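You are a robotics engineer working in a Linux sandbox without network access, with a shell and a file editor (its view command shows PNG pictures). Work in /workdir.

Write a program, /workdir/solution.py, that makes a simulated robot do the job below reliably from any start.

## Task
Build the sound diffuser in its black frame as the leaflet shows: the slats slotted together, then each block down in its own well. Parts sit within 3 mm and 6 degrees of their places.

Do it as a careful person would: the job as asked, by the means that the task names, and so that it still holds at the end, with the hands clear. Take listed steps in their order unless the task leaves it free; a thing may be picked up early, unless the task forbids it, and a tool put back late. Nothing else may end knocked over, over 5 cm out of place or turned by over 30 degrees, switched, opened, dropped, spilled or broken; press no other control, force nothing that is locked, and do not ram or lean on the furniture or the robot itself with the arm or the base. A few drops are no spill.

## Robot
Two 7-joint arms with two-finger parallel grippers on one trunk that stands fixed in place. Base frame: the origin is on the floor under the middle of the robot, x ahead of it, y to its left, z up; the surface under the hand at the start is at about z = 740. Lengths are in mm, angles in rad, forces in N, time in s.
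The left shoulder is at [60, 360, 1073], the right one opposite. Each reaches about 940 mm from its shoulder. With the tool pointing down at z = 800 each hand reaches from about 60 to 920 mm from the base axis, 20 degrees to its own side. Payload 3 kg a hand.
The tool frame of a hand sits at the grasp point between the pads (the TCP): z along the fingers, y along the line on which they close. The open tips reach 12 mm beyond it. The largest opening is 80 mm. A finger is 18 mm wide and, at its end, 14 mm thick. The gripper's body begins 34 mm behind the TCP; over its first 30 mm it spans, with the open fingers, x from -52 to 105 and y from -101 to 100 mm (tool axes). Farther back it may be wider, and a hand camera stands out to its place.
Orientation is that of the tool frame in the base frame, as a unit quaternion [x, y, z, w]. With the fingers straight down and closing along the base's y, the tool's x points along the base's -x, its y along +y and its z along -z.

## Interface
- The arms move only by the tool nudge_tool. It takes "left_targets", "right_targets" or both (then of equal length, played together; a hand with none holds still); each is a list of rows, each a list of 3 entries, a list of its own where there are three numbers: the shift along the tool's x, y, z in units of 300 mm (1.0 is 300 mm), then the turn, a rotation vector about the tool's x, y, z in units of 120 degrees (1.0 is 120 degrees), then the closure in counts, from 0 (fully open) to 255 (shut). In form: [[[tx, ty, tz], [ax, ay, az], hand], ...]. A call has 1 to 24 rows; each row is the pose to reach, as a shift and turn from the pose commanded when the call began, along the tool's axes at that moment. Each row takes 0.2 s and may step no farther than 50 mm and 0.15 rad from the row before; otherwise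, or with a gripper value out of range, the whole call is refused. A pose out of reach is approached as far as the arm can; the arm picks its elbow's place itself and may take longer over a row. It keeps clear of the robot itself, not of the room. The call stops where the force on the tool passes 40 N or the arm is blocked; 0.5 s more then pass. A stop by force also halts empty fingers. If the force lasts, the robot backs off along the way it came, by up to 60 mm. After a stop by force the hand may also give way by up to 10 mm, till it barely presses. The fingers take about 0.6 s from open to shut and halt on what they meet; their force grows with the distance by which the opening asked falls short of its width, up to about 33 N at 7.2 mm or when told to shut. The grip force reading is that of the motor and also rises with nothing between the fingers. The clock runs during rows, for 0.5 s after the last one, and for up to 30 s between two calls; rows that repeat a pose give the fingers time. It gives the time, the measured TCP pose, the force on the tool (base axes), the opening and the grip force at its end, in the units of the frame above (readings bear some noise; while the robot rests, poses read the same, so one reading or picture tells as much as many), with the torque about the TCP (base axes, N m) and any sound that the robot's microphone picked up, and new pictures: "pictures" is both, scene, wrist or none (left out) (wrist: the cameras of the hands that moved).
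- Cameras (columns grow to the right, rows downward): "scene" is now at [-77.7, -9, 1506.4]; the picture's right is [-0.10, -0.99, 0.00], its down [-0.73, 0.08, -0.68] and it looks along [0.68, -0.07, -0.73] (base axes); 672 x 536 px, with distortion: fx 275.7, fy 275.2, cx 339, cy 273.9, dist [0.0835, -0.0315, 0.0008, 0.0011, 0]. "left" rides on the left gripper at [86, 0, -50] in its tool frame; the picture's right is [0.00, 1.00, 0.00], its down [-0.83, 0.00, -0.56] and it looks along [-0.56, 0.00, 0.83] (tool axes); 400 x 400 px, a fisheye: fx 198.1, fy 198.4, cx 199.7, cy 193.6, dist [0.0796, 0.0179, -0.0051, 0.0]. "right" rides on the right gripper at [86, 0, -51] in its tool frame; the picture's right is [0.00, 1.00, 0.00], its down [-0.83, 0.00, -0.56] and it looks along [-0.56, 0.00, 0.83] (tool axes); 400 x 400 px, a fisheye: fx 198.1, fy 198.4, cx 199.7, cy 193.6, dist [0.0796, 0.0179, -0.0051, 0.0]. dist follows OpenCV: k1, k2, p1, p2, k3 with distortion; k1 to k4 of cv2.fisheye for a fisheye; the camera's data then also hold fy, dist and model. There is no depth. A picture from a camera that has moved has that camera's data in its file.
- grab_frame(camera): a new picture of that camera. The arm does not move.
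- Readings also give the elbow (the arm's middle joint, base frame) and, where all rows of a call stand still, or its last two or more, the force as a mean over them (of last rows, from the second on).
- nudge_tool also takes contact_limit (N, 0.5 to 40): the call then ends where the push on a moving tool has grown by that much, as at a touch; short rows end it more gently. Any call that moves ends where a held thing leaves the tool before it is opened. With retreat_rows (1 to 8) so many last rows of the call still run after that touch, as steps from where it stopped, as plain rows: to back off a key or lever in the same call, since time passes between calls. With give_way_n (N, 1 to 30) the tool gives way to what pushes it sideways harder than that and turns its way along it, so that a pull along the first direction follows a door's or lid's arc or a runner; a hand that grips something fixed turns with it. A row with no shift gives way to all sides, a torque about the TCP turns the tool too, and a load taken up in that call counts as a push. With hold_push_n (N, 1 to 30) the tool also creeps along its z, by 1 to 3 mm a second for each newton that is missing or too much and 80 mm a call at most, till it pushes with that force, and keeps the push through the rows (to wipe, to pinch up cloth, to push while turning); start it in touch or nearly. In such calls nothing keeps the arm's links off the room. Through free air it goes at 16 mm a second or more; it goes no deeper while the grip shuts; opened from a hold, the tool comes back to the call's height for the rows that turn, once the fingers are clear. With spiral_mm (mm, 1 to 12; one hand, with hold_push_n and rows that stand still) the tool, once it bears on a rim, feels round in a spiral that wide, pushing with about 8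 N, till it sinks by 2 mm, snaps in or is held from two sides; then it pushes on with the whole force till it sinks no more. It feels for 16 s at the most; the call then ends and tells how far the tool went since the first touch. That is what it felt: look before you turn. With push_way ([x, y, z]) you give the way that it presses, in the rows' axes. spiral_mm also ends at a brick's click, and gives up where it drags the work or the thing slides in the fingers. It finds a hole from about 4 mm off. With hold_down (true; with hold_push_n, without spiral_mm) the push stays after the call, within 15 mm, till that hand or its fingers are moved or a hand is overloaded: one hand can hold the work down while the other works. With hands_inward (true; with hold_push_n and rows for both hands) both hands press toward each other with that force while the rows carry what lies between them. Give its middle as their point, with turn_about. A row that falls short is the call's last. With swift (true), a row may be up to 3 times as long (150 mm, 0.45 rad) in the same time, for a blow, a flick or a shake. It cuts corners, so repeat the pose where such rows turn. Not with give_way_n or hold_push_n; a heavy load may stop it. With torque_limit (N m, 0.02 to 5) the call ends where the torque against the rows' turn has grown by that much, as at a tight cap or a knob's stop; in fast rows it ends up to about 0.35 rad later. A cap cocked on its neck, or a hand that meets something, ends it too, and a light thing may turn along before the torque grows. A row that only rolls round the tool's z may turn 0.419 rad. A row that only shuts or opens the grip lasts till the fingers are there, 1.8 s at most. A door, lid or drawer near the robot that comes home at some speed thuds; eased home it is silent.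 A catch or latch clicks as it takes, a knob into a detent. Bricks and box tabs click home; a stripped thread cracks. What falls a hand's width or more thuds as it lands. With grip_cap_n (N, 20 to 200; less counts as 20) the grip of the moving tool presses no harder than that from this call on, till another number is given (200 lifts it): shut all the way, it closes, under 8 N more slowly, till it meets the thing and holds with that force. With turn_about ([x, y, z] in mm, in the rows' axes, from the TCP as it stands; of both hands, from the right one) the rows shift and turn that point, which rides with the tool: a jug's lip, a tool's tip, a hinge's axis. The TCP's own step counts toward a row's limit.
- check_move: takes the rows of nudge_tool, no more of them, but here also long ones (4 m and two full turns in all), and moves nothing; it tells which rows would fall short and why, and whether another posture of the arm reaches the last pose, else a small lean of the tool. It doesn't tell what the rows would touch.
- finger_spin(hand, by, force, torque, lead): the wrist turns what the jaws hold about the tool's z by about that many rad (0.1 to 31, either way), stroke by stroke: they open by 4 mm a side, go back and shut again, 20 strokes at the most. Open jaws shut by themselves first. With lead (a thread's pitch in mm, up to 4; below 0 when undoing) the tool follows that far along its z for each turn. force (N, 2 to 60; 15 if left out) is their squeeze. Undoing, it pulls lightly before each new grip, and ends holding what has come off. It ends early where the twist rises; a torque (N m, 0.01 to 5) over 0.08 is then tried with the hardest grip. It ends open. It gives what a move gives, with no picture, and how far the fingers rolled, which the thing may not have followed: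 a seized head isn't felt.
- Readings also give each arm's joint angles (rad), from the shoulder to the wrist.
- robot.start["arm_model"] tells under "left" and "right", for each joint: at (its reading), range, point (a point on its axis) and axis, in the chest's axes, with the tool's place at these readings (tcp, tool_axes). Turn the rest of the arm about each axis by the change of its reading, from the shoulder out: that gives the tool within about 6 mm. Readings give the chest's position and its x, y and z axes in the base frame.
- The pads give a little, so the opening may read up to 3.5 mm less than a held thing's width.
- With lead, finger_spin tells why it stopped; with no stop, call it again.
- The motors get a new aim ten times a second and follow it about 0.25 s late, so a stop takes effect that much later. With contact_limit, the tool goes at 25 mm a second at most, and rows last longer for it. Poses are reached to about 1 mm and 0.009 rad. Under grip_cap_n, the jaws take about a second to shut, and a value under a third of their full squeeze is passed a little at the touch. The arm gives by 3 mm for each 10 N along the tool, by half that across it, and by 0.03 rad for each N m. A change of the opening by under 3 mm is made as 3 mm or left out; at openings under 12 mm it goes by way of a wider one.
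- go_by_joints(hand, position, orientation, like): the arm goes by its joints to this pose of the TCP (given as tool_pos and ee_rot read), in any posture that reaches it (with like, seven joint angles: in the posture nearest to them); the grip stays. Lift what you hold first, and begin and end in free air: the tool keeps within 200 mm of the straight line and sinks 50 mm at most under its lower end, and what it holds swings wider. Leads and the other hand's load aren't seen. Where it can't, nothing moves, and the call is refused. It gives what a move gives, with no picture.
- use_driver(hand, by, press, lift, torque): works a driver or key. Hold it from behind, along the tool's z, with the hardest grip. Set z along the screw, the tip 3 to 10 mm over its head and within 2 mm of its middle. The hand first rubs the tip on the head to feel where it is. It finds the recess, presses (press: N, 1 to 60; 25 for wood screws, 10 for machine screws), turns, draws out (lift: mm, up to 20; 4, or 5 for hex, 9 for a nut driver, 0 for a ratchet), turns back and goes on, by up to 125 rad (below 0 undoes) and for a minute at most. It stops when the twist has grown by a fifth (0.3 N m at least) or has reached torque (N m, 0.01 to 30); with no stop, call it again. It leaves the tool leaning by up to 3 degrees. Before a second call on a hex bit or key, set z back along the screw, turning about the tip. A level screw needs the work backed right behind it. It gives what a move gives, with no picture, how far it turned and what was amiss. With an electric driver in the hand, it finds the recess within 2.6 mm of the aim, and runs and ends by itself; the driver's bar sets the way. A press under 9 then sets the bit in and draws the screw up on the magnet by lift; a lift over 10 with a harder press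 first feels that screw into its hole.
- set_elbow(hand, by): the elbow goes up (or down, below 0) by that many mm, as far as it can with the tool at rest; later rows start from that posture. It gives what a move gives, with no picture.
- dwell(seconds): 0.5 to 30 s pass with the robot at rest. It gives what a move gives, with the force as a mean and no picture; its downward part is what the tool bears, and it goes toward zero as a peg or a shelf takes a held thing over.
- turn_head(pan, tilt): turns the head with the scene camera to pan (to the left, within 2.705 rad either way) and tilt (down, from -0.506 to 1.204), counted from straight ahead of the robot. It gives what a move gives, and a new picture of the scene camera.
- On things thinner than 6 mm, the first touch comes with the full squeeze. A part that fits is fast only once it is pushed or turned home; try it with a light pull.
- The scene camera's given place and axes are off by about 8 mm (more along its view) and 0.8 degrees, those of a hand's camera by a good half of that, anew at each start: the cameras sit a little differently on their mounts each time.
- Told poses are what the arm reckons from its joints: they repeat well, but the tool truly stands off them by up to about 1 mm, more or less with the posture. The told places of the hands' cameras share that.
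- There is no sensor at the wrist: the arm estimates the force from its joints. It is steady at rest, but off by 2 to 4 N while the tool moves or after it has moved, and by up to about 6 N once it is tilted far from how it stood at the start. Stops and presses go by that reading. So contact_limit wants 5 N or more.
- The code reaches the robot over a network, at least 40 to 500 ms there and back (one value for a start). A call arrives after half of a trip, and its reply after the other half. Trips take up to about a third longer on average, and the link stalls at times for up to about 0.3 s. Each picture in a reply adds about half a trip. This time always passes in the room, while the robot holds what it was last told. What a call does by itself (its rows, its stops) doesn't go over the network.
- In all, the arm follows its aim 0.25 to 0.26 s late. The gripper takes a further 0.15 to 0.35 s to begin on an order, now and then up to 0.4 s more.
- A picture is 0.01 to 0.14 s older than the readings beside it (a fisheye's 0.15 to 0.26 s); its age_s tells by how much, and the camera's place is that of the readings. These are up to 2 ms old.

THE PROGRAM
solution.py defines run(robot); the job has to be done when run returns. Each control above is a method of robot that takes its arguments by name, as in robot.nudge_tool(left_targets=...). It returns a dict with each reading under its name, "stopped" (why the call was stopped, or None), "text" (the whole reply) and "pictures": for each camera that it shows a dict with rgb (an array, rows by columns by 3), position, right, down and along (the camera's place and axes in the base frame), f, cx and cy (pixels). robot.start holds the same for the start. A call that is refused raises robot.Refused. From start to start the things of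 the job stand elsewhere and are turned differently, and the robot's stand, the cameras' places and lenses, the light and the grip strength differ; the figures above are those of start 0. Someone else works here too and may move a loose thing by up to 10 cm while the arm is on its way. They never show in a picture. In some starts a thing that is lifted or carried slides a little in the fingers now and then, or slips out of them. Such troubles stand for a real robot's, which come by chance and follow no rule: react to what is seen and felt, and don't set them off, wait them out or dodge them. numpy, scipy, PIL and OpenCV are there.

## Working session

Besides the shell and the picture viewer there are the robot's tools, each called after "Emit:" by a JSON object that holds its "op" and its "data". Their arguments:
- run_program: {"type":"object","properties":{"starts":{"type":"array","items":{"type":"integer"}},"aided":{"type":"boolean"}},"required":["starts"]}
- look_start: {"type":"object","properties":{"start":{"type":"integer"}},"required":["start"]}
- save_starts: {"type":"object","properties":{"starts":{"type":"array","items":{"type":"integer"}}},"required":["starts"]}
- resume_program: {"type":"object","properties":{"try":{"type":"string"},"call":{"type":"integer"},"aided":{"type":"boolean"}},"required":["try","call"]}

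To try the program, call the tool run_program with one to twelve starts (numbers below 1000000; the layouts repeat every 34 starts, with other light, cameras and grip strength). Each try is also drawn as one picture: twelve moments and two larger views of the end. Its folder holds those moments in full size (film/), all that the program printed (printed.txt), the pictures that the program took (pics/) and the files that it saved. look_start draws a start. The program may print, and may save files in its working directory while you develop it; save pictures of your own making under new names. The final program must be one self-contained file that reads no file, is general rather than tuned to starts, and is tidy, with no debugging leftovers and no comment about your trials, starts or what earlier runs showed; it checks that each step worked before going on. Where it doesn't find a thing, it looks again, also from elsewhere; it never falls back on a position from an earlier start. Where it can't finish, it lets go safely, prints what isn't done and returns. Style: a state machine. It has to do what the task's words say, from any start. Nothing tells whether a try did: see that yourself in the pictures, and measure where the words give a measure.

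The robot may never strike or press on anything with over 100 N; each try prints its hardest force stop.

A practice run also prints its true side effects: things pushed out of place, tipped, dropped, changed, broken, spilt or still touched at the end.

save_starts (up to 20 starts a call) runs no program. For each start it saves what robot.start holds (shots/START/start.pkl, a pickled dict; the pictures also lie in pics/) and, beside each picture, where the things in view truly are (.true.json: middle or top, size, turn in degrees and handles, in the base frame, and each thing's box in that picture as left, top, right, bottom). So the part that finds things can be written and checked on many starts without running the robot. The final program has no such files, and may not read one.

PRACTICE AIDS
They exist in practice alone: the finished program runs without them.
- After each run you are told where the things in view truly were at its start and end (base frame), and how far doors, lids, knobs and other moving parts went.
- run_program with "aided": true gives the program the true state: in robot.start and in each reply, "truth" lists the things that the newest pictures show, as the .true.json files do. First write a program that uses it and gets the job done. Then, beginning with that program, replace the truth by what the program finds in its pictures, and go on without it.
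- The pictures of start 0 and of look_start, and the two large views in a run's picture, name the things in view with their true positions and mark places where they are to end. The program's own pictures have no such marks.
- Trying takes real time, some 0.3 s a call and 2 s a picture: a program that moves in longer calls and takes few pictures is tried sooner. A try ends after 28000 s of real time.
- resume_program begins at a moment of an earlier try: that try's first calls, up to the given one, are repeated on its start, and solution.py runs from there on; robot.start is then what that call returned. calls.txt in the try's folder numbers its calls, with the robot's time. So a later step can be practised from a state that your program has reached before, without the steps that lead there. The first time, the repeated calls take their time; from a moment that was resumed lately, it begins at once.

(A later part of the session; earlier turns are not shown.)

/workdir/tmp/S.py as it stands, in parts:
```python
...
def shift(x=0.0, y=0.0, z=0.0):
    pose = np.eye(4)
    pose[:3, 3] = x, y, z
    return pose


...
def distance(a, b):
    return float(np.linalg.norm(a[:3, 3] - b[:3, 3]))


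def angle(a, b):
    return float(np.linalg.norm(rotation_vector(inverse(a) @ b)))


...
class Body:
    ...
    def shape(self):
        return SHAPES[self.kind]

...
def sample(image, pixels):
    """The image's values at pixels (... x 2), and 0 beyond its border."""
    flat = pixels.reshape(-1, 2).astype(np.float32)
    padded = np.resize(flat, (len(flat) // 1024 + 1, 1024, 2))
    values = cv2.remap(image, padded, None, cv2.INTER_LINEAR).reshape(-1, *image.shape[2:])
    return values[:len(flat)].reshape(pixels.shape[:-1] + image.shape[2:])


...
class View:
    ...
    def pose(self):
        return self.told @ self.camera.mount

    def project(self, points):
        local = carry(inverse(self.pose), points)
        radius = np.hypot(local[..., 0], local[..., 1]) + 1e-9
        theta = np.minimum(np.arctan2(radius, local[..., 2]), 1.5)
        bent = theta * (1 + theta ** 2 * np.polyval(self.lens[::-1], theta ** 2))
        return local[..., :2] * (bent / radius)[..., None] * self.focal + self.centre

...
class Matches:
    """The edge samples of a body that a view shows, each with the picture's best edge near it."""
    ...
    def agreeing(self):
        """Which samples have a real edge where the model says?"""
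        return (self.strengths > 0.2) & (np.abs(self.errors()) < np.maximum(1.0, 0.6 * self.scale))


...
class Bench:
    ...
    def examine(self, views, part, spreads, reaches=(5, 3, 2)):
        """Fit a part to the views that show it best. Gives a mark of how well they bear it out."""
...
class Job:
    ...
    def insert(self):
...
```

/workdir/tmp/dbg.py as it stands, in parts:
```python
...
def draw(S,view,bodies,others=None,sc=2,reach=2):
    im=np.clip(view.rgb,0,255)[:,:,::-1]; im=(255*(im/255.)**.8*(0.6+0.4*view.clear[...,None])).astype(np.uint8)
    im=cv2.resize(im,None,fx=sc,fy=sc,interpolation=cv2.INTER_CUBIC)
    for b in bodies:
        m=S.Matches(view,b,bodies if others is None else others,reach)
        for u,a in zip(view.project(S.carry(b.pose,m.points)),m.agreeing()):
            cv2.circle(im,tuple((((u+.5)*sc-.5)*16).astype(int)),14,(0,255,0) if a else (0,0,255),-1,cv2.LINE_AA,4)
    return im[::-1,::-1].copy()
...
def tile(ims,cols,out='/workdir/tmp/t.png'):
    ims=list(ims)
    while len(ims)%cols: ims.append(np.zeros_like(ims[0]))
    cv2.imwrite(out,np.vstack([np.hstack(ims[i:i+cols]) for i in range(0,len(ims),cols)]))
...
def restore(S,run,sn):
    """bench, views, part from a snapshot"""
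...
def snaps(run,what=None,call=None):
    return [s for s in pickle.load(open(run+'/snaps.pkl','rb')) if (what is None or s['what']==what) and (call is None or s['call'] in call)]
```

```bash
cd /workdir; python3 tmp/brief.py runs/010_start27 | cut -c1-260; python3 tmp/brief.py runs/010_start2 | head -22 | cut -c1-400;  python3 tmp/brief.py runs/010_start7 | head -24 | cut -c1-400
```

```text
runs/010_start27
 f.85 f.24 SURVEY miss{}
#19 L aside brn l-25 y0: e.92 g.88 e.92
#31 L long slat r 1 l-20 y180 o45: e.94 g.67 f.88 g.76 f.77 end[-0.4 -0.5 -0.7] f.9 e.87
#46 L long slat r 2 l-15 y180 o45: e.91 g.67 f.89 g.70 f.87 end[-0.2 0.2 -0.8] f.88 e.88
#61 L short slat c 1 l-5 y0: e.91 g.86 f.88 g.85 f.81 end[ 0.3 -0.4 -0.4] f.9 e.9
#76 L short slat c 2 l20 y180: e.9 g.83 f.88 g.83 f.89 end[ 0.4 -0.2 0. ] f.9 e.9
#91 L short slat c 3 l30 y180: e.91 g.83 f.89 g.83 f.88 end[-0.2 -0.2 -0.1] f.89 e.9
#106 R short slat c 4 l-20 y0 o45: e.92 g.56 f.83 g.58 f.77 end[-0.3 -0.1 0.1] f.86 e.88
#124 R white r 1 c 2 l-0 y90: e.88 g.74 f.82 g.76 f.82 end[-0.2 0.8 -0.9] f.82 e.81
#139 R white r 2 c 5 l-0 y0: e.81 g.78 f.83 g.76 f.85 end[ 0.6 0.2 -1.2] f.84 e.85
#154 R white r 3 c 1 l-0 y90: e.83 g.84 f.8 g.82 f.8 end[ 0.2 0.2 -0.8] f.8 e.8
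#169 R white r 3 c 3 l-0 y0: e.69 
   #171 !!! TROUBLE the fingers have missed the white block SURVEY miss{}
#185 R white r 3 c 3 l-0 y0: e.67 g.73 f.81 g.80 f.74 end[ 0.4 -0.4 -0.8] f.82 e.85
#201 R orange r 1 c 4 l-0 y0: e.88 g.71 f.76 g.78 f.76 end[ 0.7 0.1 -0.7] f.81 e.81
#216 R orange r 2 c 1 l-0 y0: e.89 g.64 f.82 g.62(-0,9,1deg) f.8 end[ 0.3 -0.1 -2.9] f.83 e.84
#231 R orange r 3 c 2 l-0 y0: e.91 g.73 f.79 g.83 f.78 end[ 0.9 -0.1 0.2] f.77 e.77
#246 R orange r 3 c 5 l-0 y0: e.91 g.72 f.82 g.78 f.78 end[ 0.4 0.7 -0.5] f.78 e.79
#261 R green r 1 c 1 l-0 y0: e.89 g.84 f.78 g.73 f.74 end[ 0.4 0. -0.5] f.78 e.81
#276 R green r 1 c 5 l-15 y0: e.91 g.87 f.82 g.82 f.79 end[0.8 0.5 0. ] f.79 e.88
#291 R green r 2 c 4 l-15 y0: e.91 g.86 f.76 g.86 f.71 end[ 0.7 -0.2 0.7] f.72 e.86
#306 R brn r 1 c 3 l-0 y0: e.91 g.73 f.78 g.66 f.75 end[ 0.2 0. 33.3] g.68 f.74 end[ 0.2 -0.1 -1.2] f.8 e.81
#326 L brn r 2 c 2 l-30 y0: e.92 g.83(-3,-0,0deg) f.8 g.78 f.73 end[-0.8 -0. 0.7] f.78 e.82
#342 L brn r 3 c 4 l-40 y0: e.81 g.78 f.83 g.81 f.79 end[ 0.1 -0. 0.1] f.79 e.85 INSPECT f.73 e.41 e.67 e.77 e.75 e.8 e.81 e.81 e.68 e.8 e.87 e.9 e.81 e.88 e.81
runs/010_start2
 f.91 f.31 f.33 SURVEY miss{}
#19 L aside brn l-5 y0: e.91 g.86 e.92
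#31 L long slat r 1 l-0 y180: e.92 g.89 f.84 g.89 f.81 end[ 0.4 0.1 -0.5] f.89 e.93
#46 L long slat r 2 l-0 y180: e.9 g.85 f.89 g.89 f.82 end[ 0.8 -0.7 0.1] f.89 e.91
#61 L short slat c 1 l-0 y0: e.85 g.86(3,0,0deg) f.89 g.86 f.86 end[ 0.1 -0.3 -0.8] f.9 e.84 
   #76 !!! TROUBLE the short slat does not sit right SURVEY miss{}
#85 L short slat c 1 l-0 y0: e.46 
   #88 !!! TROUBLE the fingers have missed the short slat SURVEY miss{}
#102 L short slat c 1 l-0 y180: e.85 g.86 f.89 g.75 f.86 end[-0.7 -0.4 32.1] g.72(1,0,5deg) f.86 end[-1. 0.1 32.1] g.75(1,3,9deg) f.78 end[ 0.7 -0. 32.5] g.75(-4,-3,4deg) f.82 end[-1.4 -1.5 32.2] g.72(0,-0,3deg) f.8 end[-1.8 0.2 32.6] g.64 f.71 end[ 0.3 -1.1 32.3] g.64 f.77 end[-0.9 0.8 31.7] g.60 f.69 
   #141 !!! TROUBLE the short slat does not go in end[ 0.6 -1.6 31.2] g.60 SURVEY miss{}
#159 L short slat c 1 l-0 y180: e.9 g.84 f.86 g.80 f.86 end[-1.2 -0.4 31.8] g.77(1,2,7deg) f.81 end[-2. 0.2 31.7] g.75(-1,-2,4deg) f.77 end[-0.5 0.3 32.4] g.75(-0,-0,4deg) f.75 end[-2.4 -1.2 32.2] g.67(-0,-2,3deg) f.74 end[-2.7 0.2 32.7] g.54 f.79 end[-1.2 -0.6 32.7] g.61 f.74 end[-1.8 1.2 32.9] g.62 f.7 
   #198 !!! TROUBLE the short slat does not go in end[-0.8 -1.8 31.6] g.60 SURVEY miss{}
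#216 R short slat c 1 l-0 y0: e.49 
   #218 !!! TROUBLE the fingers have missed the short slat SURVEY miss{}
#232 L short slat c 1 l-0 y180: e.9 g.86(0,3,0deg) f.87 g.71 f.86 end[-0.8 -0.4 31.4] g.69(4,-2,2deg) f.84 end[-0.8 0.6 31.5] g.71(1,-0,3deg) f.82 end[ 0.2 0.3 32.6] g.61(-0,3,6deg) f.82 end[-1.3 -0.7 31.9] g.68(-7,-1,3deg) f.82 end[-0.6 0.9 32.5] g.65 f.81 end[ 1. -0.2 32.3] g.75 f.76 end[-0.4 1.2 32.6] g.71(-0,-1,3deg) f.74 
   #270 !!! TROUBLE the short slat does not go in end[ 1.1 -2.1 30.8] g.64(-0,4,6deg) SURVEY miss{}
#289 L short slat c 1 l-0 y180: e.91 g.85(3,-3,0deg) f.88 g.75 f.84 end[-0.7 -0.6 31.5] g.81(-0,2,7deg) f.79 end[ 0.9 -0.9 31.7] g.72(-2,-3,4deg) f.79 end[ 1.8 -0.4 32.3] g.62(1,0,3deg) f.77 end[ 0.5 -1.2 32.7] g.64(-1,2,7deg) f.73 end[ 1. -0.1 32.5] g.60(-0,-3,-7deg) f.74 end[ 2.5 -1.6 32.4] g.64(1,2,7deg) f.79 end[ 1.8 -0.5 32. ] g.61(-0,-4,-9deg) f.69 
   #328 !!! TROUBLE the short slat does not go in end[ 2.5 -2.4 29.8] g.47(0,5,2deg) SURVEY miss{}
#347 L short slat c 1 l-0 y0: e.46 
   #350 !!! TROUBLE the fingers have missed the short slat SURVEY miss{}
#364 L short slat c 1 l-0 y180: e.85 g.81 f.87 g.78 f.86 end[-1.3 -0.2 33.1] g.67(2,-1,3deg) f.84 end[-1.3 -0.4 31.8] g.76(-2,3,6deg) f.82 end[-0.1 0.7 31.5] g.78(-1,-1,4deg) f.8 end[-1.6 -1. 32.5] g.76(-1,-0,4deg) f.76 end[-1.7 0.8 32.4] g.60 f.79 end[-0.2 -1.4 31.8] g.67(-0,0,3deg) f.77 end[-0.6 1.4 32.5] g.57 f.72 
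runs/010_start7
 f.86 SURVEY miss{}
#21 L aside brn l-15 y0: e.92 g.89 e.91
#33 L long slat r 1 l-10 y180: e.93 g.82 f.82 g.84 f.81 end[ 0.1 -0.4 -0.7] f.89 e.92
#48 L long slat r 2 l-0 y180: e.9 g.87 f.88 g.87 f.83 end[-0. -0.4 -0.1] f.89 e.92
#63 L short slat c 1 l-0 y0: e.91 g.84 f.88 g.87 f.86 end[ 0.4 -0.4 -0.5] f.88 e.86
#78 L short slat c 2 l5 y180: e.91 g.85 f.85 g.83 f.82 end[ 1. -0.2 1. ] 
   #91 !!! TROUBLE the left arm was held up: it fell short SURVEY miss{}
#104 R short slat c 2 l-0 y0: e.47 
   #107 !!! TROUBLE the fingers have missed the short slat SURVEY miss{} 
   #123 !!! TROUBLE no way is seen to place a short slat SURVEY miss{} 
   #130 !!! TROUBLE no way is seen to place a short slat SURVEY miss{}
#138 L short slat c 2 l-5 y0: e.91 g.72(5,-3,2deg) f.87 g.73 f.79 end[ 0.2 -0.6 32.7] g.63(0,-0,7deg) f.79 end[-0.4 -0.7 32.9] g.53(-2,-4,-1deg) f.78 end[ 0.7 0.1 35.4] g.71 f.77 end[-1.2 -0.8 36.7] g.64 f.76 end[-1.6 -0.5 36.9] 
   #172 !!! TROUBLE the left arm was held up: it fell short 
   #173 !!! TROUBLE the left arm was held up: it fell short g.76(-2,8,3deg) SURVEY miss{}
#193 R short slat c 2 l-0 y180: e.76 g.84 f.86 g.82 f.8 end[-0. 0.3 31.7] g.71(2,0,4deg) f.77 end[-1.1 0.1 32.2] g.74(-2,-0,4deg) f.75 end[ 0.7 1. 32.2] g.65(-0,0,4deg) f.72 end[-1. 0.2 32.4] g.61(-0,-1,4deg) f.75 end[-1. 1.5 32.6] g.64 f.71 end[-0.2 -0.4 32.1] g.60 f.69 end[-0.4 2.3 31.6] g.50 f.73 
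   #234 !!! TROUBLE the short slat does not go in end[ 0.7 -0. 31. ] g.62 SURVEY miss{}
#253 R short slat c 2 l-0 y180: e.6 g.84 f.87 g.81 f.72 end[-0.6 0.5 31.8] g.71(1,-1,3deg) f.74 end[-0.1 0.4 32.1] g.79(-2,0,4deg) f.77 end[ 0. 1.5 32.6] g.72(-0,-0,4deg) f.71 end[-1.2 -0.1 32.1] g.57(0,-1,4deg) f.71 end[-1.7 1.2 31.9] g.64(-0,2,6deg) f.7 end[ 0.5 -0.4 31.7] g.48(2,5,2deg) f.74 
   #290 !!! TROUBLE the right arm was held up: it fell short g.50(-1,2,7deg) SURVEY miss{}
#312 R short slat c 2 l-0 y0: e.53 g.73 f.88 g.78 f.79 end[ 0.8 0.7 32.3] g.68(-2,1,3deg) f.78 end[-0.1 0.3 32.4] g.76(-5,-0,5deg) f.77 end[ 1.3 1.2 32.4] g.68(-1,-0,5deg) f.79 end[-0.6 -0.6 32.9] g.62(2,3,1deg) f.79 end[-1.5 -0. 32.3] g.63(1,3,-1deg) f.76 end[ 0.8 0.4 31.5] g.51 f.78 
   #349 !!! TROUBLE the right arm was held up: it fell short g.68(-4,0,6deg) SURVEY miss{}
#370 R short slat c 2 l-0 y180: e.86 g.83 f.84 g.83 f.77 end[-0.7 -0.8 32. ] g.79(0,1,4deg) f.75 end[-0.9 -0.2 32.4] g.75(-0,-0,4deg) f.75 end[ 0.1 0.3 32.3] g.74(-1,-1,3deg) f.76 end[-1.6 -0.6 32. ] g.67(-0,-0,3deg) f.74 end[-1.6 0.7 32.4] g.71(-0,1,4deg) f.71 end[ 0.4 -0.6 32.6] g.59(0,2,6deg) f.76 end[-0.7 1.9 32.3] g.57(-0,2,7deg) f.74 
   #411 !!! TROUBLE the short slat does not go in end[ 0.6 -1.5 25.3] g.40(-0,1,8deg) SURVEY miss{}
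#431 R short slat c 2 l-0 y0: e.9 g.81(-3,1,1deg) f.89 g.83 f.77 end[ 0.5 0.1 33.3] g.79(-0,-0,5deg) f.77 end[ 0.7 -0.5 33.1] g.72(-0,-0,4deg) f.74 end[ 1.3 0.5 32.6] g.64(1,2,7deg) f.74 end[ 0.7 -0.2 32.6] g.56(3,5,1deg) f.77 end[ 1.2 2.5 32.2] g.52(-3,1,8deg) f.75 
```

View /workdir/runs/010_start2/film.png

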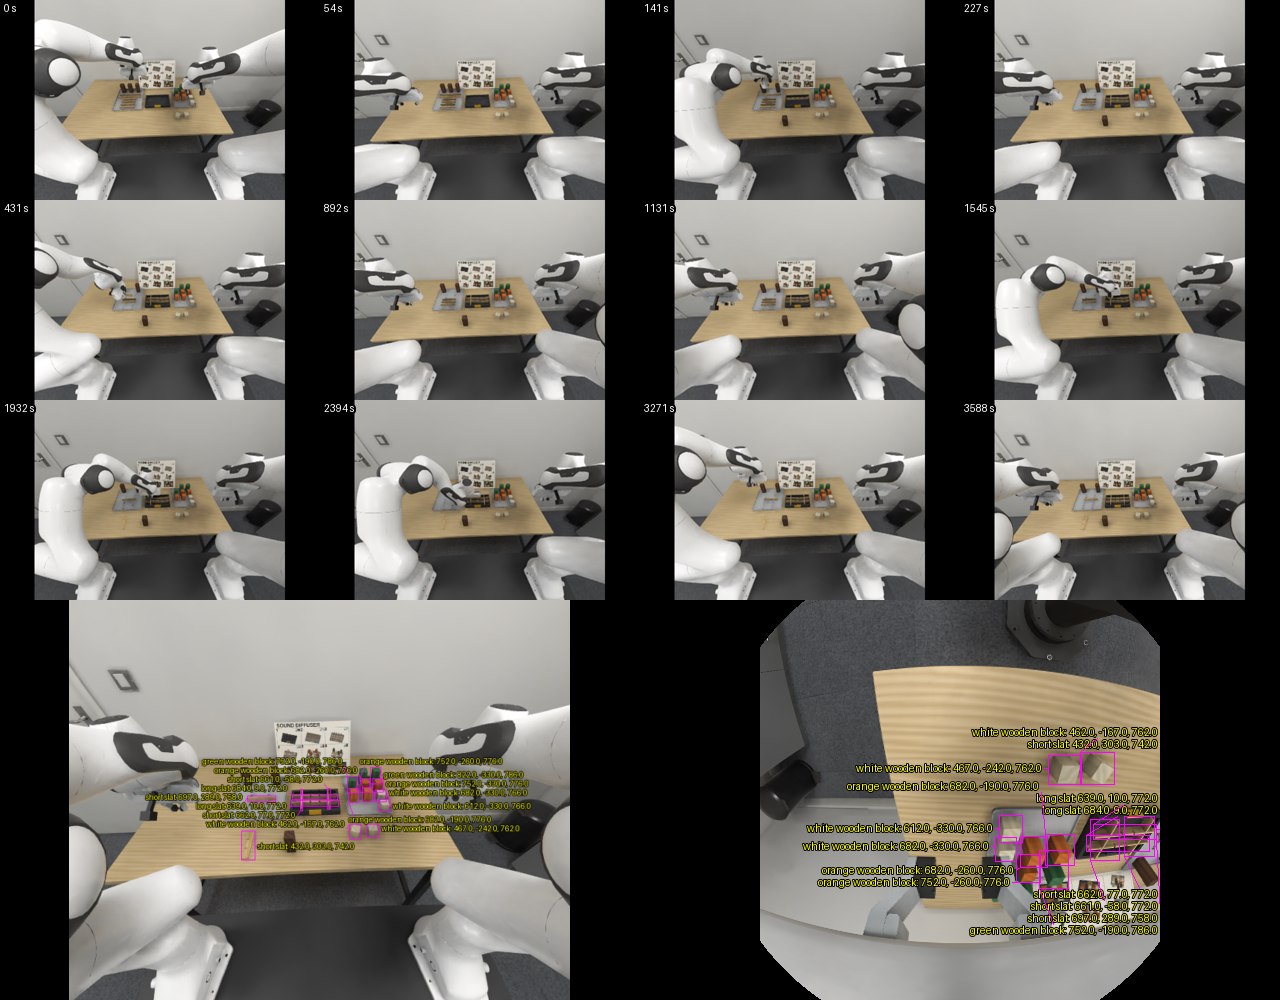

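```bash
cd /workdir && awk '/^#7[0-9] /,/^#88 /' runs/010_start2/log.txt | grep -v "block" | cut -c1-220 | head -60; echo ------; awk '/^#8[6-9] /,/^#107 /' runs/010_start7/log.txt | grep -v "block" | cut -c1-220 | head -50
```

```text
#71 t196 INSERT
   touch 14 free short of end [ 0.2 -0.1 -0.4] F [-0.1, 1.8, 2.4] T [-0.18, -0.01, -0.05]
   touch 22 free short of end [ 0.1 -0.3  2.2] F [0.6, 2.4, 6.6] T [-0.13, 0.28, 0.14]
   end at [ 0.1 -0.3 -0.8][0.1 0.1 0.1] tries 0
#74 t204 RELEASE
#76 t209 CHECK
   frame 0.9 [659.4   9.1 739.8][-0.  -0.   0.3]
   examine short slat 0.84 moved [ 0.3 -0.   3.2][ 0.  -0.3 -0. ]
!!! TROUBLE the short slat does not sit right
#76 t209 RECOVER
#76 t209 SURVEY
   parts 
      short slat [661.8 303.4 753.8][ 0.1 -0.2 90.3] 0.86 
      short slat [625.5 304.9 753.1][-0.6  0.3 90.1] 0.85 
      short slat [698.  303.6 754.3][ 0.5 -0.1 90.4] 0.81 
      short slat [670.3 500.6 784.7][ 2.4 -0.4 87.9] 0.74 
      missing {}
   cpu 38
#85 t236 PLAN
== left short slat, column 1 from [670.3 500.6 784.7][ 2.4 -0.4 87.9] to [659.1  76.6 771.8][-0.  -0.   0.3] grip [0. 0. 9.][ 0. -0.  0.] cost 0.7 open 25.0
#87 t269 APPROACH
   examine short slat 0.46 moved [ 0.1  0.6 -0. ][-0.  -0.  -0.4]
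#88 t274 GRASP
------
#88 t238 INSERT
   touch 14 free short of end [0.9 0.1 0.5] F [-1.3, 0.7, 0.5] T [-0.21, -0.08, 0.07]
   touch 22 free short of end [ 0.9 -0.1  4. ] F [-5.8, 5.5, 6.9] T [-0.21, -0.3, 0.03]
   end at [ 1.  -0.2  1. ][-0.3 -0.3 -0. ] tries 0
#91 t246 RELEASE
!!! TROUBLE the left arm was held up: it fell short
#92 t248 RECOVER
#93 t250 SURVEY
   parts 
      short slat [663.  153.3 756.6][-0.2 -0.1 90.3] 0.91 
      short slat [698.9 153.3 756.4][ 0.4 -0.  90.2] 0.81 
      short slat [423.5 152.6 787. ][12.   2.2 87.3] 0.74 
      missing {}
   cpu 37
#104 t285 PLAN
== right short slat, column 2 from [423.5 152.6 787. ][12.   2.2 87.3] to [ 660.  -119.3  770.9][-0.   0.2  0.2] grip [0. 0. 9.][ 0. -0.  0.] cost 1.0 open 25.0
#106 t318 APPROACH
   examine short slat 0.47 moved [ 0.3  0.4 -0.1][-0.   0.   0.1]
#107 t323 GRASP
```

```bash
cd /workdir && for r in 27 2 7; do grep -m2 mount runs/010_start$r/log.txt; grep -m1 -A21 "parts" runs/010_start$r/log.txt | awk '{printf "%s %s | ", $1, $0}' | sed -E 's/[a-z]+ +([a-z]+) (block|slat) \[ *([-0-9.]+) +([-0-9.]+) +([-0-9.]+) *\]\[[^]]*\]/\1 \3,\4,\5/g'; echo; done;  awk '/^#169 /,/^#188 /' runs/010_start27/log.txt | grep -v "orange\|green\|brown" | cut -c1-200
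```

```text
   mount True [-1.2 -0.3  0.2][-0.2 -0.   0. ] [ 710.6 -139.8  740. ][ 0.   0.  -0.1]
   mount True [ 1.  -5.2  1.6][-0.   0.7 -0.1] [ 708.6 -140.1  740. ][0.  0.  0.1]
parts    parts  | brown 887.7,234.4,794.2 0.88  | brown 886.9,154.4,794.8 0.86  | brown 888.8,74.3,792.9 0.83  | green 796.3,-328.,783.6 0.81  | green 865.9,-397.9,784.8 0.76  | green 866.5,-468.,784.5 0.73  | orange 726.1,-399.4,775.1 0.86  | orange 725.3,-329.3,775.7 0.84  | orange 797.2,-468.7,774.5 0.77  | orange 797.,-398.7,774. 0.82  | white 656.9,-470.2,764.5 0.86  | white 541.9,-334.6,760.3 0.82  | white 726.6,-469.2,765.2 0.84  | white 554.5,-268.4,760.7 0.73  | long 820.6,154.5,756.4 0.90  | long 784.7,154.5,756. 0.87  | short 748.4,154.4,756. 0.92  | short 640.2,154.8,756. 0.88  | short 712.6,154.3,755.3 0.84  | short 676.3,154.5,756.7 0.84  | missing       missing {} | 
   mount True [ 1.4  3.2 -0.5][-0.2 -0.1 -0.3] [659.1   9.  740. ][0.  0.  0.2]
   mount True [ 1.1 -4.  -5.1][-0.4  0.  -0.1] [660.   11.7 740. ][0.  0.  0.1]
parts    parts  | brown 835.9,384.4,794.4 0.90  | brown 836.2,224.1,794.8 0.87  | brown 837.2,304.1,793.8 0.85  | green 752.9,-188.3,783.8 0.81  | green 822.4,-258.6,784.5 0.78  | green 823.1,-329.,783.7 0.75  | orange 682.1,-258.6,774.8 0.82  | orange 682.,-188.7,774.9 0.82  | orange 752.8,-328.8,774. 0.78  | orange 752.9,-258.9,773.7 0.80  | white 462.3,-166.4,761.1 0.89  | white 612.6,-328.9,764.2 0.85  | white 682.5,-328.9,763.9 0.79  | white 466.5,-241.1,761. 0.76  | long 732.6,303.7,758.4 0.94  | long 768.4,303.8,758.1 0.90  | short 588.9,303.5,756.5 0.89  | short 696.7,303.8,757.8 0.86  | short 625.,303.9,757.5 0.86  | short 660.8,303.9,757.1 0.86  | missing       missing {} | 
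   mount True [ 3.  -1.1 -5.3][-0.2 -0.6 -0.4] [ 660.3 -141.2  740. ][0.  0.  0.2]
   mount True [ 1.7 -1.5 12. ][0.1 0.3 0.3] [ 659.9 -140.   740. ][0.  0.  0.1]
parts    parts  | brown 836.3,233.9,794.6 0.90  | brown 837.7,153.9,794.2 0.86  | brown 836.6,74.2,795. 0.85  | green 745.7,-334.5,783.7 0.85  | green 816.2,-475.2,783.5 0.78  | green 815.2,-404.9,784.1 0.78  | orange 675.2,-404.9,774.2 0.86  | orange 675.1,-334.9,774.4 0.85  | orange 745.9,-475.2,773.6 0.79  | orange 745.6,-405.,773.9 0.82  | white 605.6,-475.2,764.2 0.88  | white 675.4,-475.,764.1 0.87  | white 538.9,-304.7,759.7 0.80  | long 769.1,153.8,758.9 0.90  | long 733.7,153.5,757.9 0.91  | short 697.8,153.6,757.8 0.92  | short 590.1,153.3,756.7 0.90  | short 662.,153.7,757.1 0.85  | short 626.1,153.3,757.2 0.82  | white 440.4,-339.6,759.9 0.65  | missing       missing {} | 
#169 t396 CHECK
   frame 0.8 [ 708.5 -140.6  738.8][ 0.1 -0.   0.2]
   examine white block 0.8 moved [-0.4 -0.3 -1.2][-0.4 -0.1 -0. ]
#169 t396 PLAN
== right white block, row 3, column 3 from [ 541.9 -334.6  760.3][-0.   0.  39.2] to [ 663.4 -140.8  779.3][ 0.1 -0.   0.2] grip [ 0.   0.  20.5][ 0. -0.  0.] cost 1.0 open 58.0
#170 t396 APPROACH
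   examine white block 0.69 moved [ 0.2 -0.6 -0.2][ 0. -0. -0.]
#171 t399 GRASP
   touch 8 free short of end [-0.3 -0.2 -0.2] F [-1.6, 2.5, 1.1] T [-0.31, -0.05, 0.08]
!!! TROUBLE the fingers have missed the white block
   width 0.0
#174 t407 RECOVER
#176 t410 SURVEY
   parts 
      white block [ 490.2 -317.7  761.4][-0.2  1.  39. ] 0.71 
      missing {}
   cpu 23
#185 t435 PLAN
== right white block, row 3, column 3 from [ 490.2 -317.7  761.4][-0.2  1.  39. ] to [ 663.4 -140.8  779.3][ 0.1 -0.   0.2] grip [ 0.   0.  20.5][ 0. -0.  0.] cost 1.0 open 58.0
#187 t462 APPROACH
   examine white block 0.67 moved [ 0.3  0.1 -0.6][ 0.   0.  -0.2]
#188 t464 GRASP
```

```bash
cd /workdir && cat > tmp/t9.py <<'E'
# draw one pose in the three best views of a survey: t9.py run call kind x y z rx ry rz
import sys; sys.path.insert(0,'/workdir/tmp')
from dbg import *
import S
from scipy.spatial.transform import Rotation
run=sys.argv[1]; ims=[]
for spec in sys.argv[2:]:
    call,kind,*n=spec.split(','); n=list(map(float,n))
    b,V,_=restore(S,run,[s for s in snaps(run,'parts') if s['call']>=int(call)][0])
    T=S.shift(*n[:3]); T[:3,:3]=Rotation.from_euler('xyz',n[3:],degrees=True).as_matrix(); p=S.Body(kind,T); b.loose=[]
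    print(b.examine(V,p,[.5]*3+[1e-3]*3,(2,)))
    V=sorted(V,key=lambda v:S.sample(v.clear,v.project(p.corners)).mean()/np.linalg.norm(T[:3,3]-v.pose[:3,3]))[-3:]
    for v in V:
        im=draw(S,v,[p],b.bodies,sc=3); c=(1200-3*v.project(T[:3,3])).astype(int); c=np.clip(c,230,970); ims.append(im[c[1]-150:c[1]+150,c[0]-230:c[0]+230])
tile(ims,3)
E
rm -f tmp/t.png; python3 tmp/t9.py runs/010_start2 "85,short slat,670.3,500.6,784.7,2.4,-.4,87.9" "85,short slat,659.1,76.6,771.8,0,0,.3" "85,short slat,661.8,303.4,753.8,0,0,90.3"
```

```text
0.7335423197492164
0.9055374592833876
0.8606060606060606
```

View /workdir/tmp/t.png

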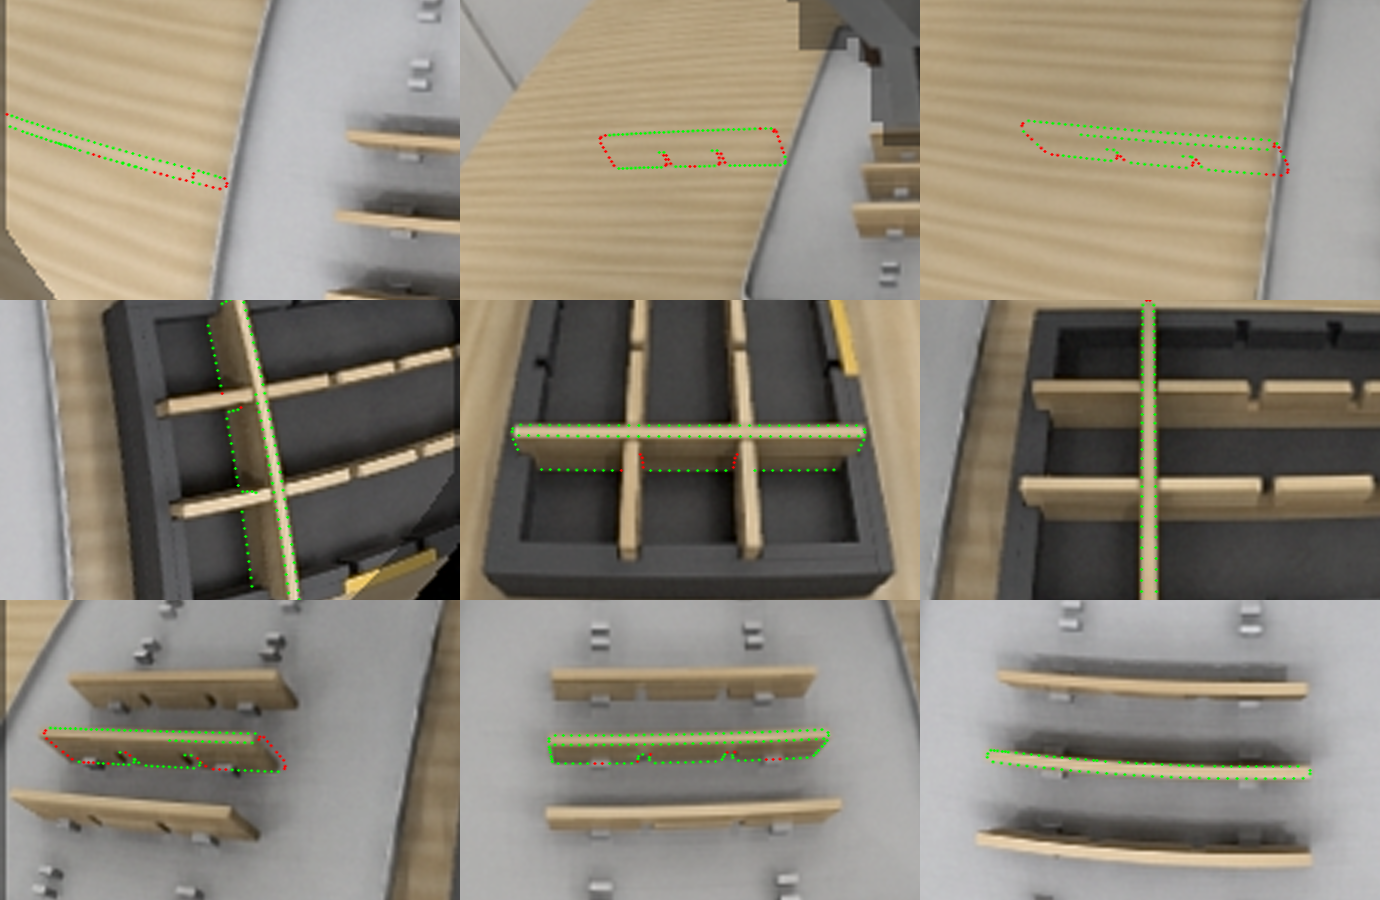

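```bash
cd /workdir && cat > tmp/t10.py <<'E'
import sys,re; sys.path.insert(0,'/workdir/tmp')
from dbg import *
import S
# every slat that a survey of these runs reported: strength statistics along / across
for run in sys.argv[1:]:
    sn=snaps(run); seen=[]
    for i,s in enumerate(sn[:-1]):
        if s['what']!='parts': continue
        nxt=sn[i+1]; 
        for k,T in nxt['loose']:
            if 'slat' not in k or any(S.distance(T,U)<8 and S.angle(T,U)<.3 for U in seen): continue
            seen.append(T); b,V,_=restore(S,run,dict(s,loose=nxt['loose'])); p=[q for q in b.loose if np.allclose(q.pose,T)][0]
            V=sorted(V,key=lambda v:S.sample(v.clear,v.project(p.corners)).mean()/np.linalg.norm(T[:3,3]-v.pose[:3,3]))[-3:]
            M=[S.Matches(v,p,b.bodies,2) for v in V]
            st=np.concatenate([m.strengths*m.agreeing() for m in M]); pts=np.concatenate([m.points for m in M])
            E=p.shape.edges; lg=np.array([abs(E[1][np.argmin(np.linalg.norm(E[0]-q,axis=1))][0])>.5 for q in pts])
            f=lambda a:' '.join(f'{(a>t).mean():.2f}' for t in (.2,.26,.32,.4))
            print(s['call'],k[0],T[:3,3].round(),'up' if p.is_upright else 'flat',' long',f(st[lg]),' cross',f(st[~lg]),lg.mean().round(2))
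E
python3 tmp/t10.py runs/010_start2 runs/010_start7
```

```text
19 l [733. 304. 758.] up  long 0.98 0.97 0.96 0.95  cross 0.91 0.89 0.86 0.79 0.67
19 l [768. 304. 758.] up  long 0.95 0.95 0.94 0.93  cross 0.87 0.79 0.76 0.64 0.69
19 s [589. 304. 757.] up  long 0.92 0.91 0.91 0.90  cross 0.90 0.86 0.79 0.62 0.75
19 s [697. 304. 758.] up  long 0.88 0.88 0.87 0.86  cross 0.94 0.94 0.91 0.86 0.75
19 s [625. 304. 758.] up  long 0.90 0.89 0.88 0.87  cross 0.83 0.81 0.75 0.62 0.77
19 s [661. 304. 757.] up  long 0.86 0.84 0.84 0.82  cross 0.95 0.94 0.86 0.70 0.79
85 s [670. 501. 785.] up  long 0.92 0.76 0.12 0.00  cross 0.29 0.16 0.05 0.05 0.75
102 s [447. -62. 741.] flat  long 0.93 0.74 0.10 0.00  cross 0.39 0.27 0.00 0.00 0.7
159 s [ 363. -490.  747.] flat  long 0.94 0.76 0.01 0.00  cross 0.38 0.38 0.19 0.19 0.68
216 s [ 437. -439.  789.] up  long 0.93 0.90 0.17 0.00  cross 0.45 0.34 0.11 0.05 0.65
232 s [666. 145. 739.] flat  long 0.88 0.85 0.80 0.64  cross 0.57 0.52 0.37 0.05 0.55
289 s [742.   3. 771.] up  long 0.89 0.88 0.79 0.64  cross 0.51 0.48 0.48 0.48 0.74
347 s [747. -36. 758.] up  long 0.89 0.87 0.78 0.62  cross 0.62 0.52 0.52 0.48 0.73
364 s [344.  58. 753.] flat  long 0.92 0.81 0.15 0.14  cross 0.32 0.23 0.03 0.03 0.68
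422 s [746.  41. 757.] up  long 0.86 0.83 0.69 0.55  cross 0.50 0.50 0.47 0.43 0.67
478 s [ 526. -230.  789.] up  long 0.91 0.72 0.33 0.23  cross 0.24 0.12 0.02 0.00 0.74
489 s [664. 150. 752.] flat  long 0.65 0.63 0.63 0.61  cross 0.52 0.42 0.33 0.14 0.72
548 s [425. 313. 755.] up  long 0.68 0.66 0.61 0.60  cross 0.83 0.80 0.70 0.53 0.77
548 s [ 457. -351.  788.] up  long 0.90 0.77 0.07 0.00  cross 0.54 0.14 0.00 0.00 0.79
607 s [432. 302. 742.] flat  long 0.95 0.93 0.90 0.74  cross 0.61 0.57 0.54 0.48 0.68
625 s [660. 304. 759.] up  long 0.92 0.92 0.92 0.91  cross 0.86 0.84 0.81 0.73 0.81
625 s [685. -25. 755.] up  long 1.00 1.00 1.00 1.00  cross 1.00 1.00 1.00 1.00 0.9
684 s [636.  48. 760.] up  long 0.95 0.94 0.89 0.83  cross 0.72 0.61 0.61 0.61 0.86
759 s [ 457. -331.  789.] up  long 0.87 0.77 0.09 0.00  cross 0.37 0.22 0.19 0.15 0.75
771 s [696. 304. 757.] up  long 0.88 0.88 0.87 0.82  cross 0.89 0.89 0.82 0.66 0.77
771 s [432. 302. 740.] flat  long 0.88 0.86 0.84 0.70  cross 0.86 0.84 0.75 0.64 0.76
982 s [531.  13. 762.] flat  long 0.99 0.99 0.59 0.04  cross 0.25 0.02 0.00 0.00 0.64
1095 s [697. 287. 756.] up  long 0.92 0.92 0.92 0.92  cross 0.81 0.76 0.74 0.67 0.75
1095 s [ 449. -433.  778.] flat  long 0.98 0.88 0.11 0.00  cross 0.28 0.19 0.00 0.00 0.7
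1154 s [696. 287. 757.] up  long 0.90 0.90 0.90 0.89  cross 0.78 0.73 0.69 0.64 0.76
1154 s [747.   1. 758.] up  long 0.90 0.89 0.74 0.66  cross 0.49 0.49 0.44 0.43 0.74
21 l [769. 154. 759.] up  long 0.94 0.92 0.91 0.90  cross 0.85 0.80 0.72 0.63 0.7
21 l [734. 153. 758.] up  long 0.95 0.94 0.94 0.93  cross 0.88 0.86 0.81 0.69 0.67
21 s [698. 154. 758.] up  long 0.94 0.94 0.94 0.92  cross 0.95 0.92 0.84 0.74 0.74
21 s [590. 153. 757.] up  long 0.94 0.93 0.93 0.92  cross 0.86 0.80 0.70 0.57 0.75
21 s [662. 154. 757.] up  long 0.84 0.84 0.83 0.82  cross 0.97 0.92 0.88 0.70 0.8
21 s [626. 153. 757.] up  long 0.81 0.80 0.79 0.76  cross 0.91 0.82 0.71 0.62 0.76
104 s [423. 153. 787.] up  long 0.95 0.71 0.02 0.00  cross 0.12 0.00 0.00 0.00 0.8
123 s [ 635. -177.  759.] up  long 1.00 1.00 1.00 1.00  cross 0.59 0.53 0.53 0.47 0.72
138 s [663. 153. 757.] up  long 0.95 0.95 0.95 0.94  cross 0.94 0.92 0.82 0.70 0.79
138 s [629.  -2. 748.] flat  long 0.86 0.82 0.80 0.75  cross 0.51 0.39 0.29 0.11 0.71
193 s [481. 159. 752.] up  long 0.94 0.88 0.86 0.77  cross 0.68 0.61 0.55 0.45 0.8
193 s [ 425. -584.  742.] flat  long 0.97 0.88 0.03 0.00  cross 0.37 0.21 0.00 0.00 0.64
253 s [ 422. -644.  744.] flat  long 0.94 0.85 0.04 0.00  cross 0.50 0.45 0.16 0.16 0.64
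312 s [ 363. -641.  747.] flat  long 0.93 0.66 0.00 0.00  cross 0.44 0.38 0.19 0.19 0.69
370 s [480. 119. 754.] up  long 0.90 0.85 0.82 0.71  cross 0.85 0.78 0.66 0.51 0.78
431 s [ 648. -277.  740.] flat  long 0.91 0.90 0.89 0.88  cross 0.55 0.23 0.05 0.03 0.64
484 s [ 363. -642.  747.] flat  long 0.93 0.59 0.03 0.00  cross 0.44 0.34 0.19 0.19 0.69
608 s [ 419. -564.  745.] flat  long 0.99 0.88 0.00 0.00  cross 0.37 0.32 0.00 0.00 0.64
```

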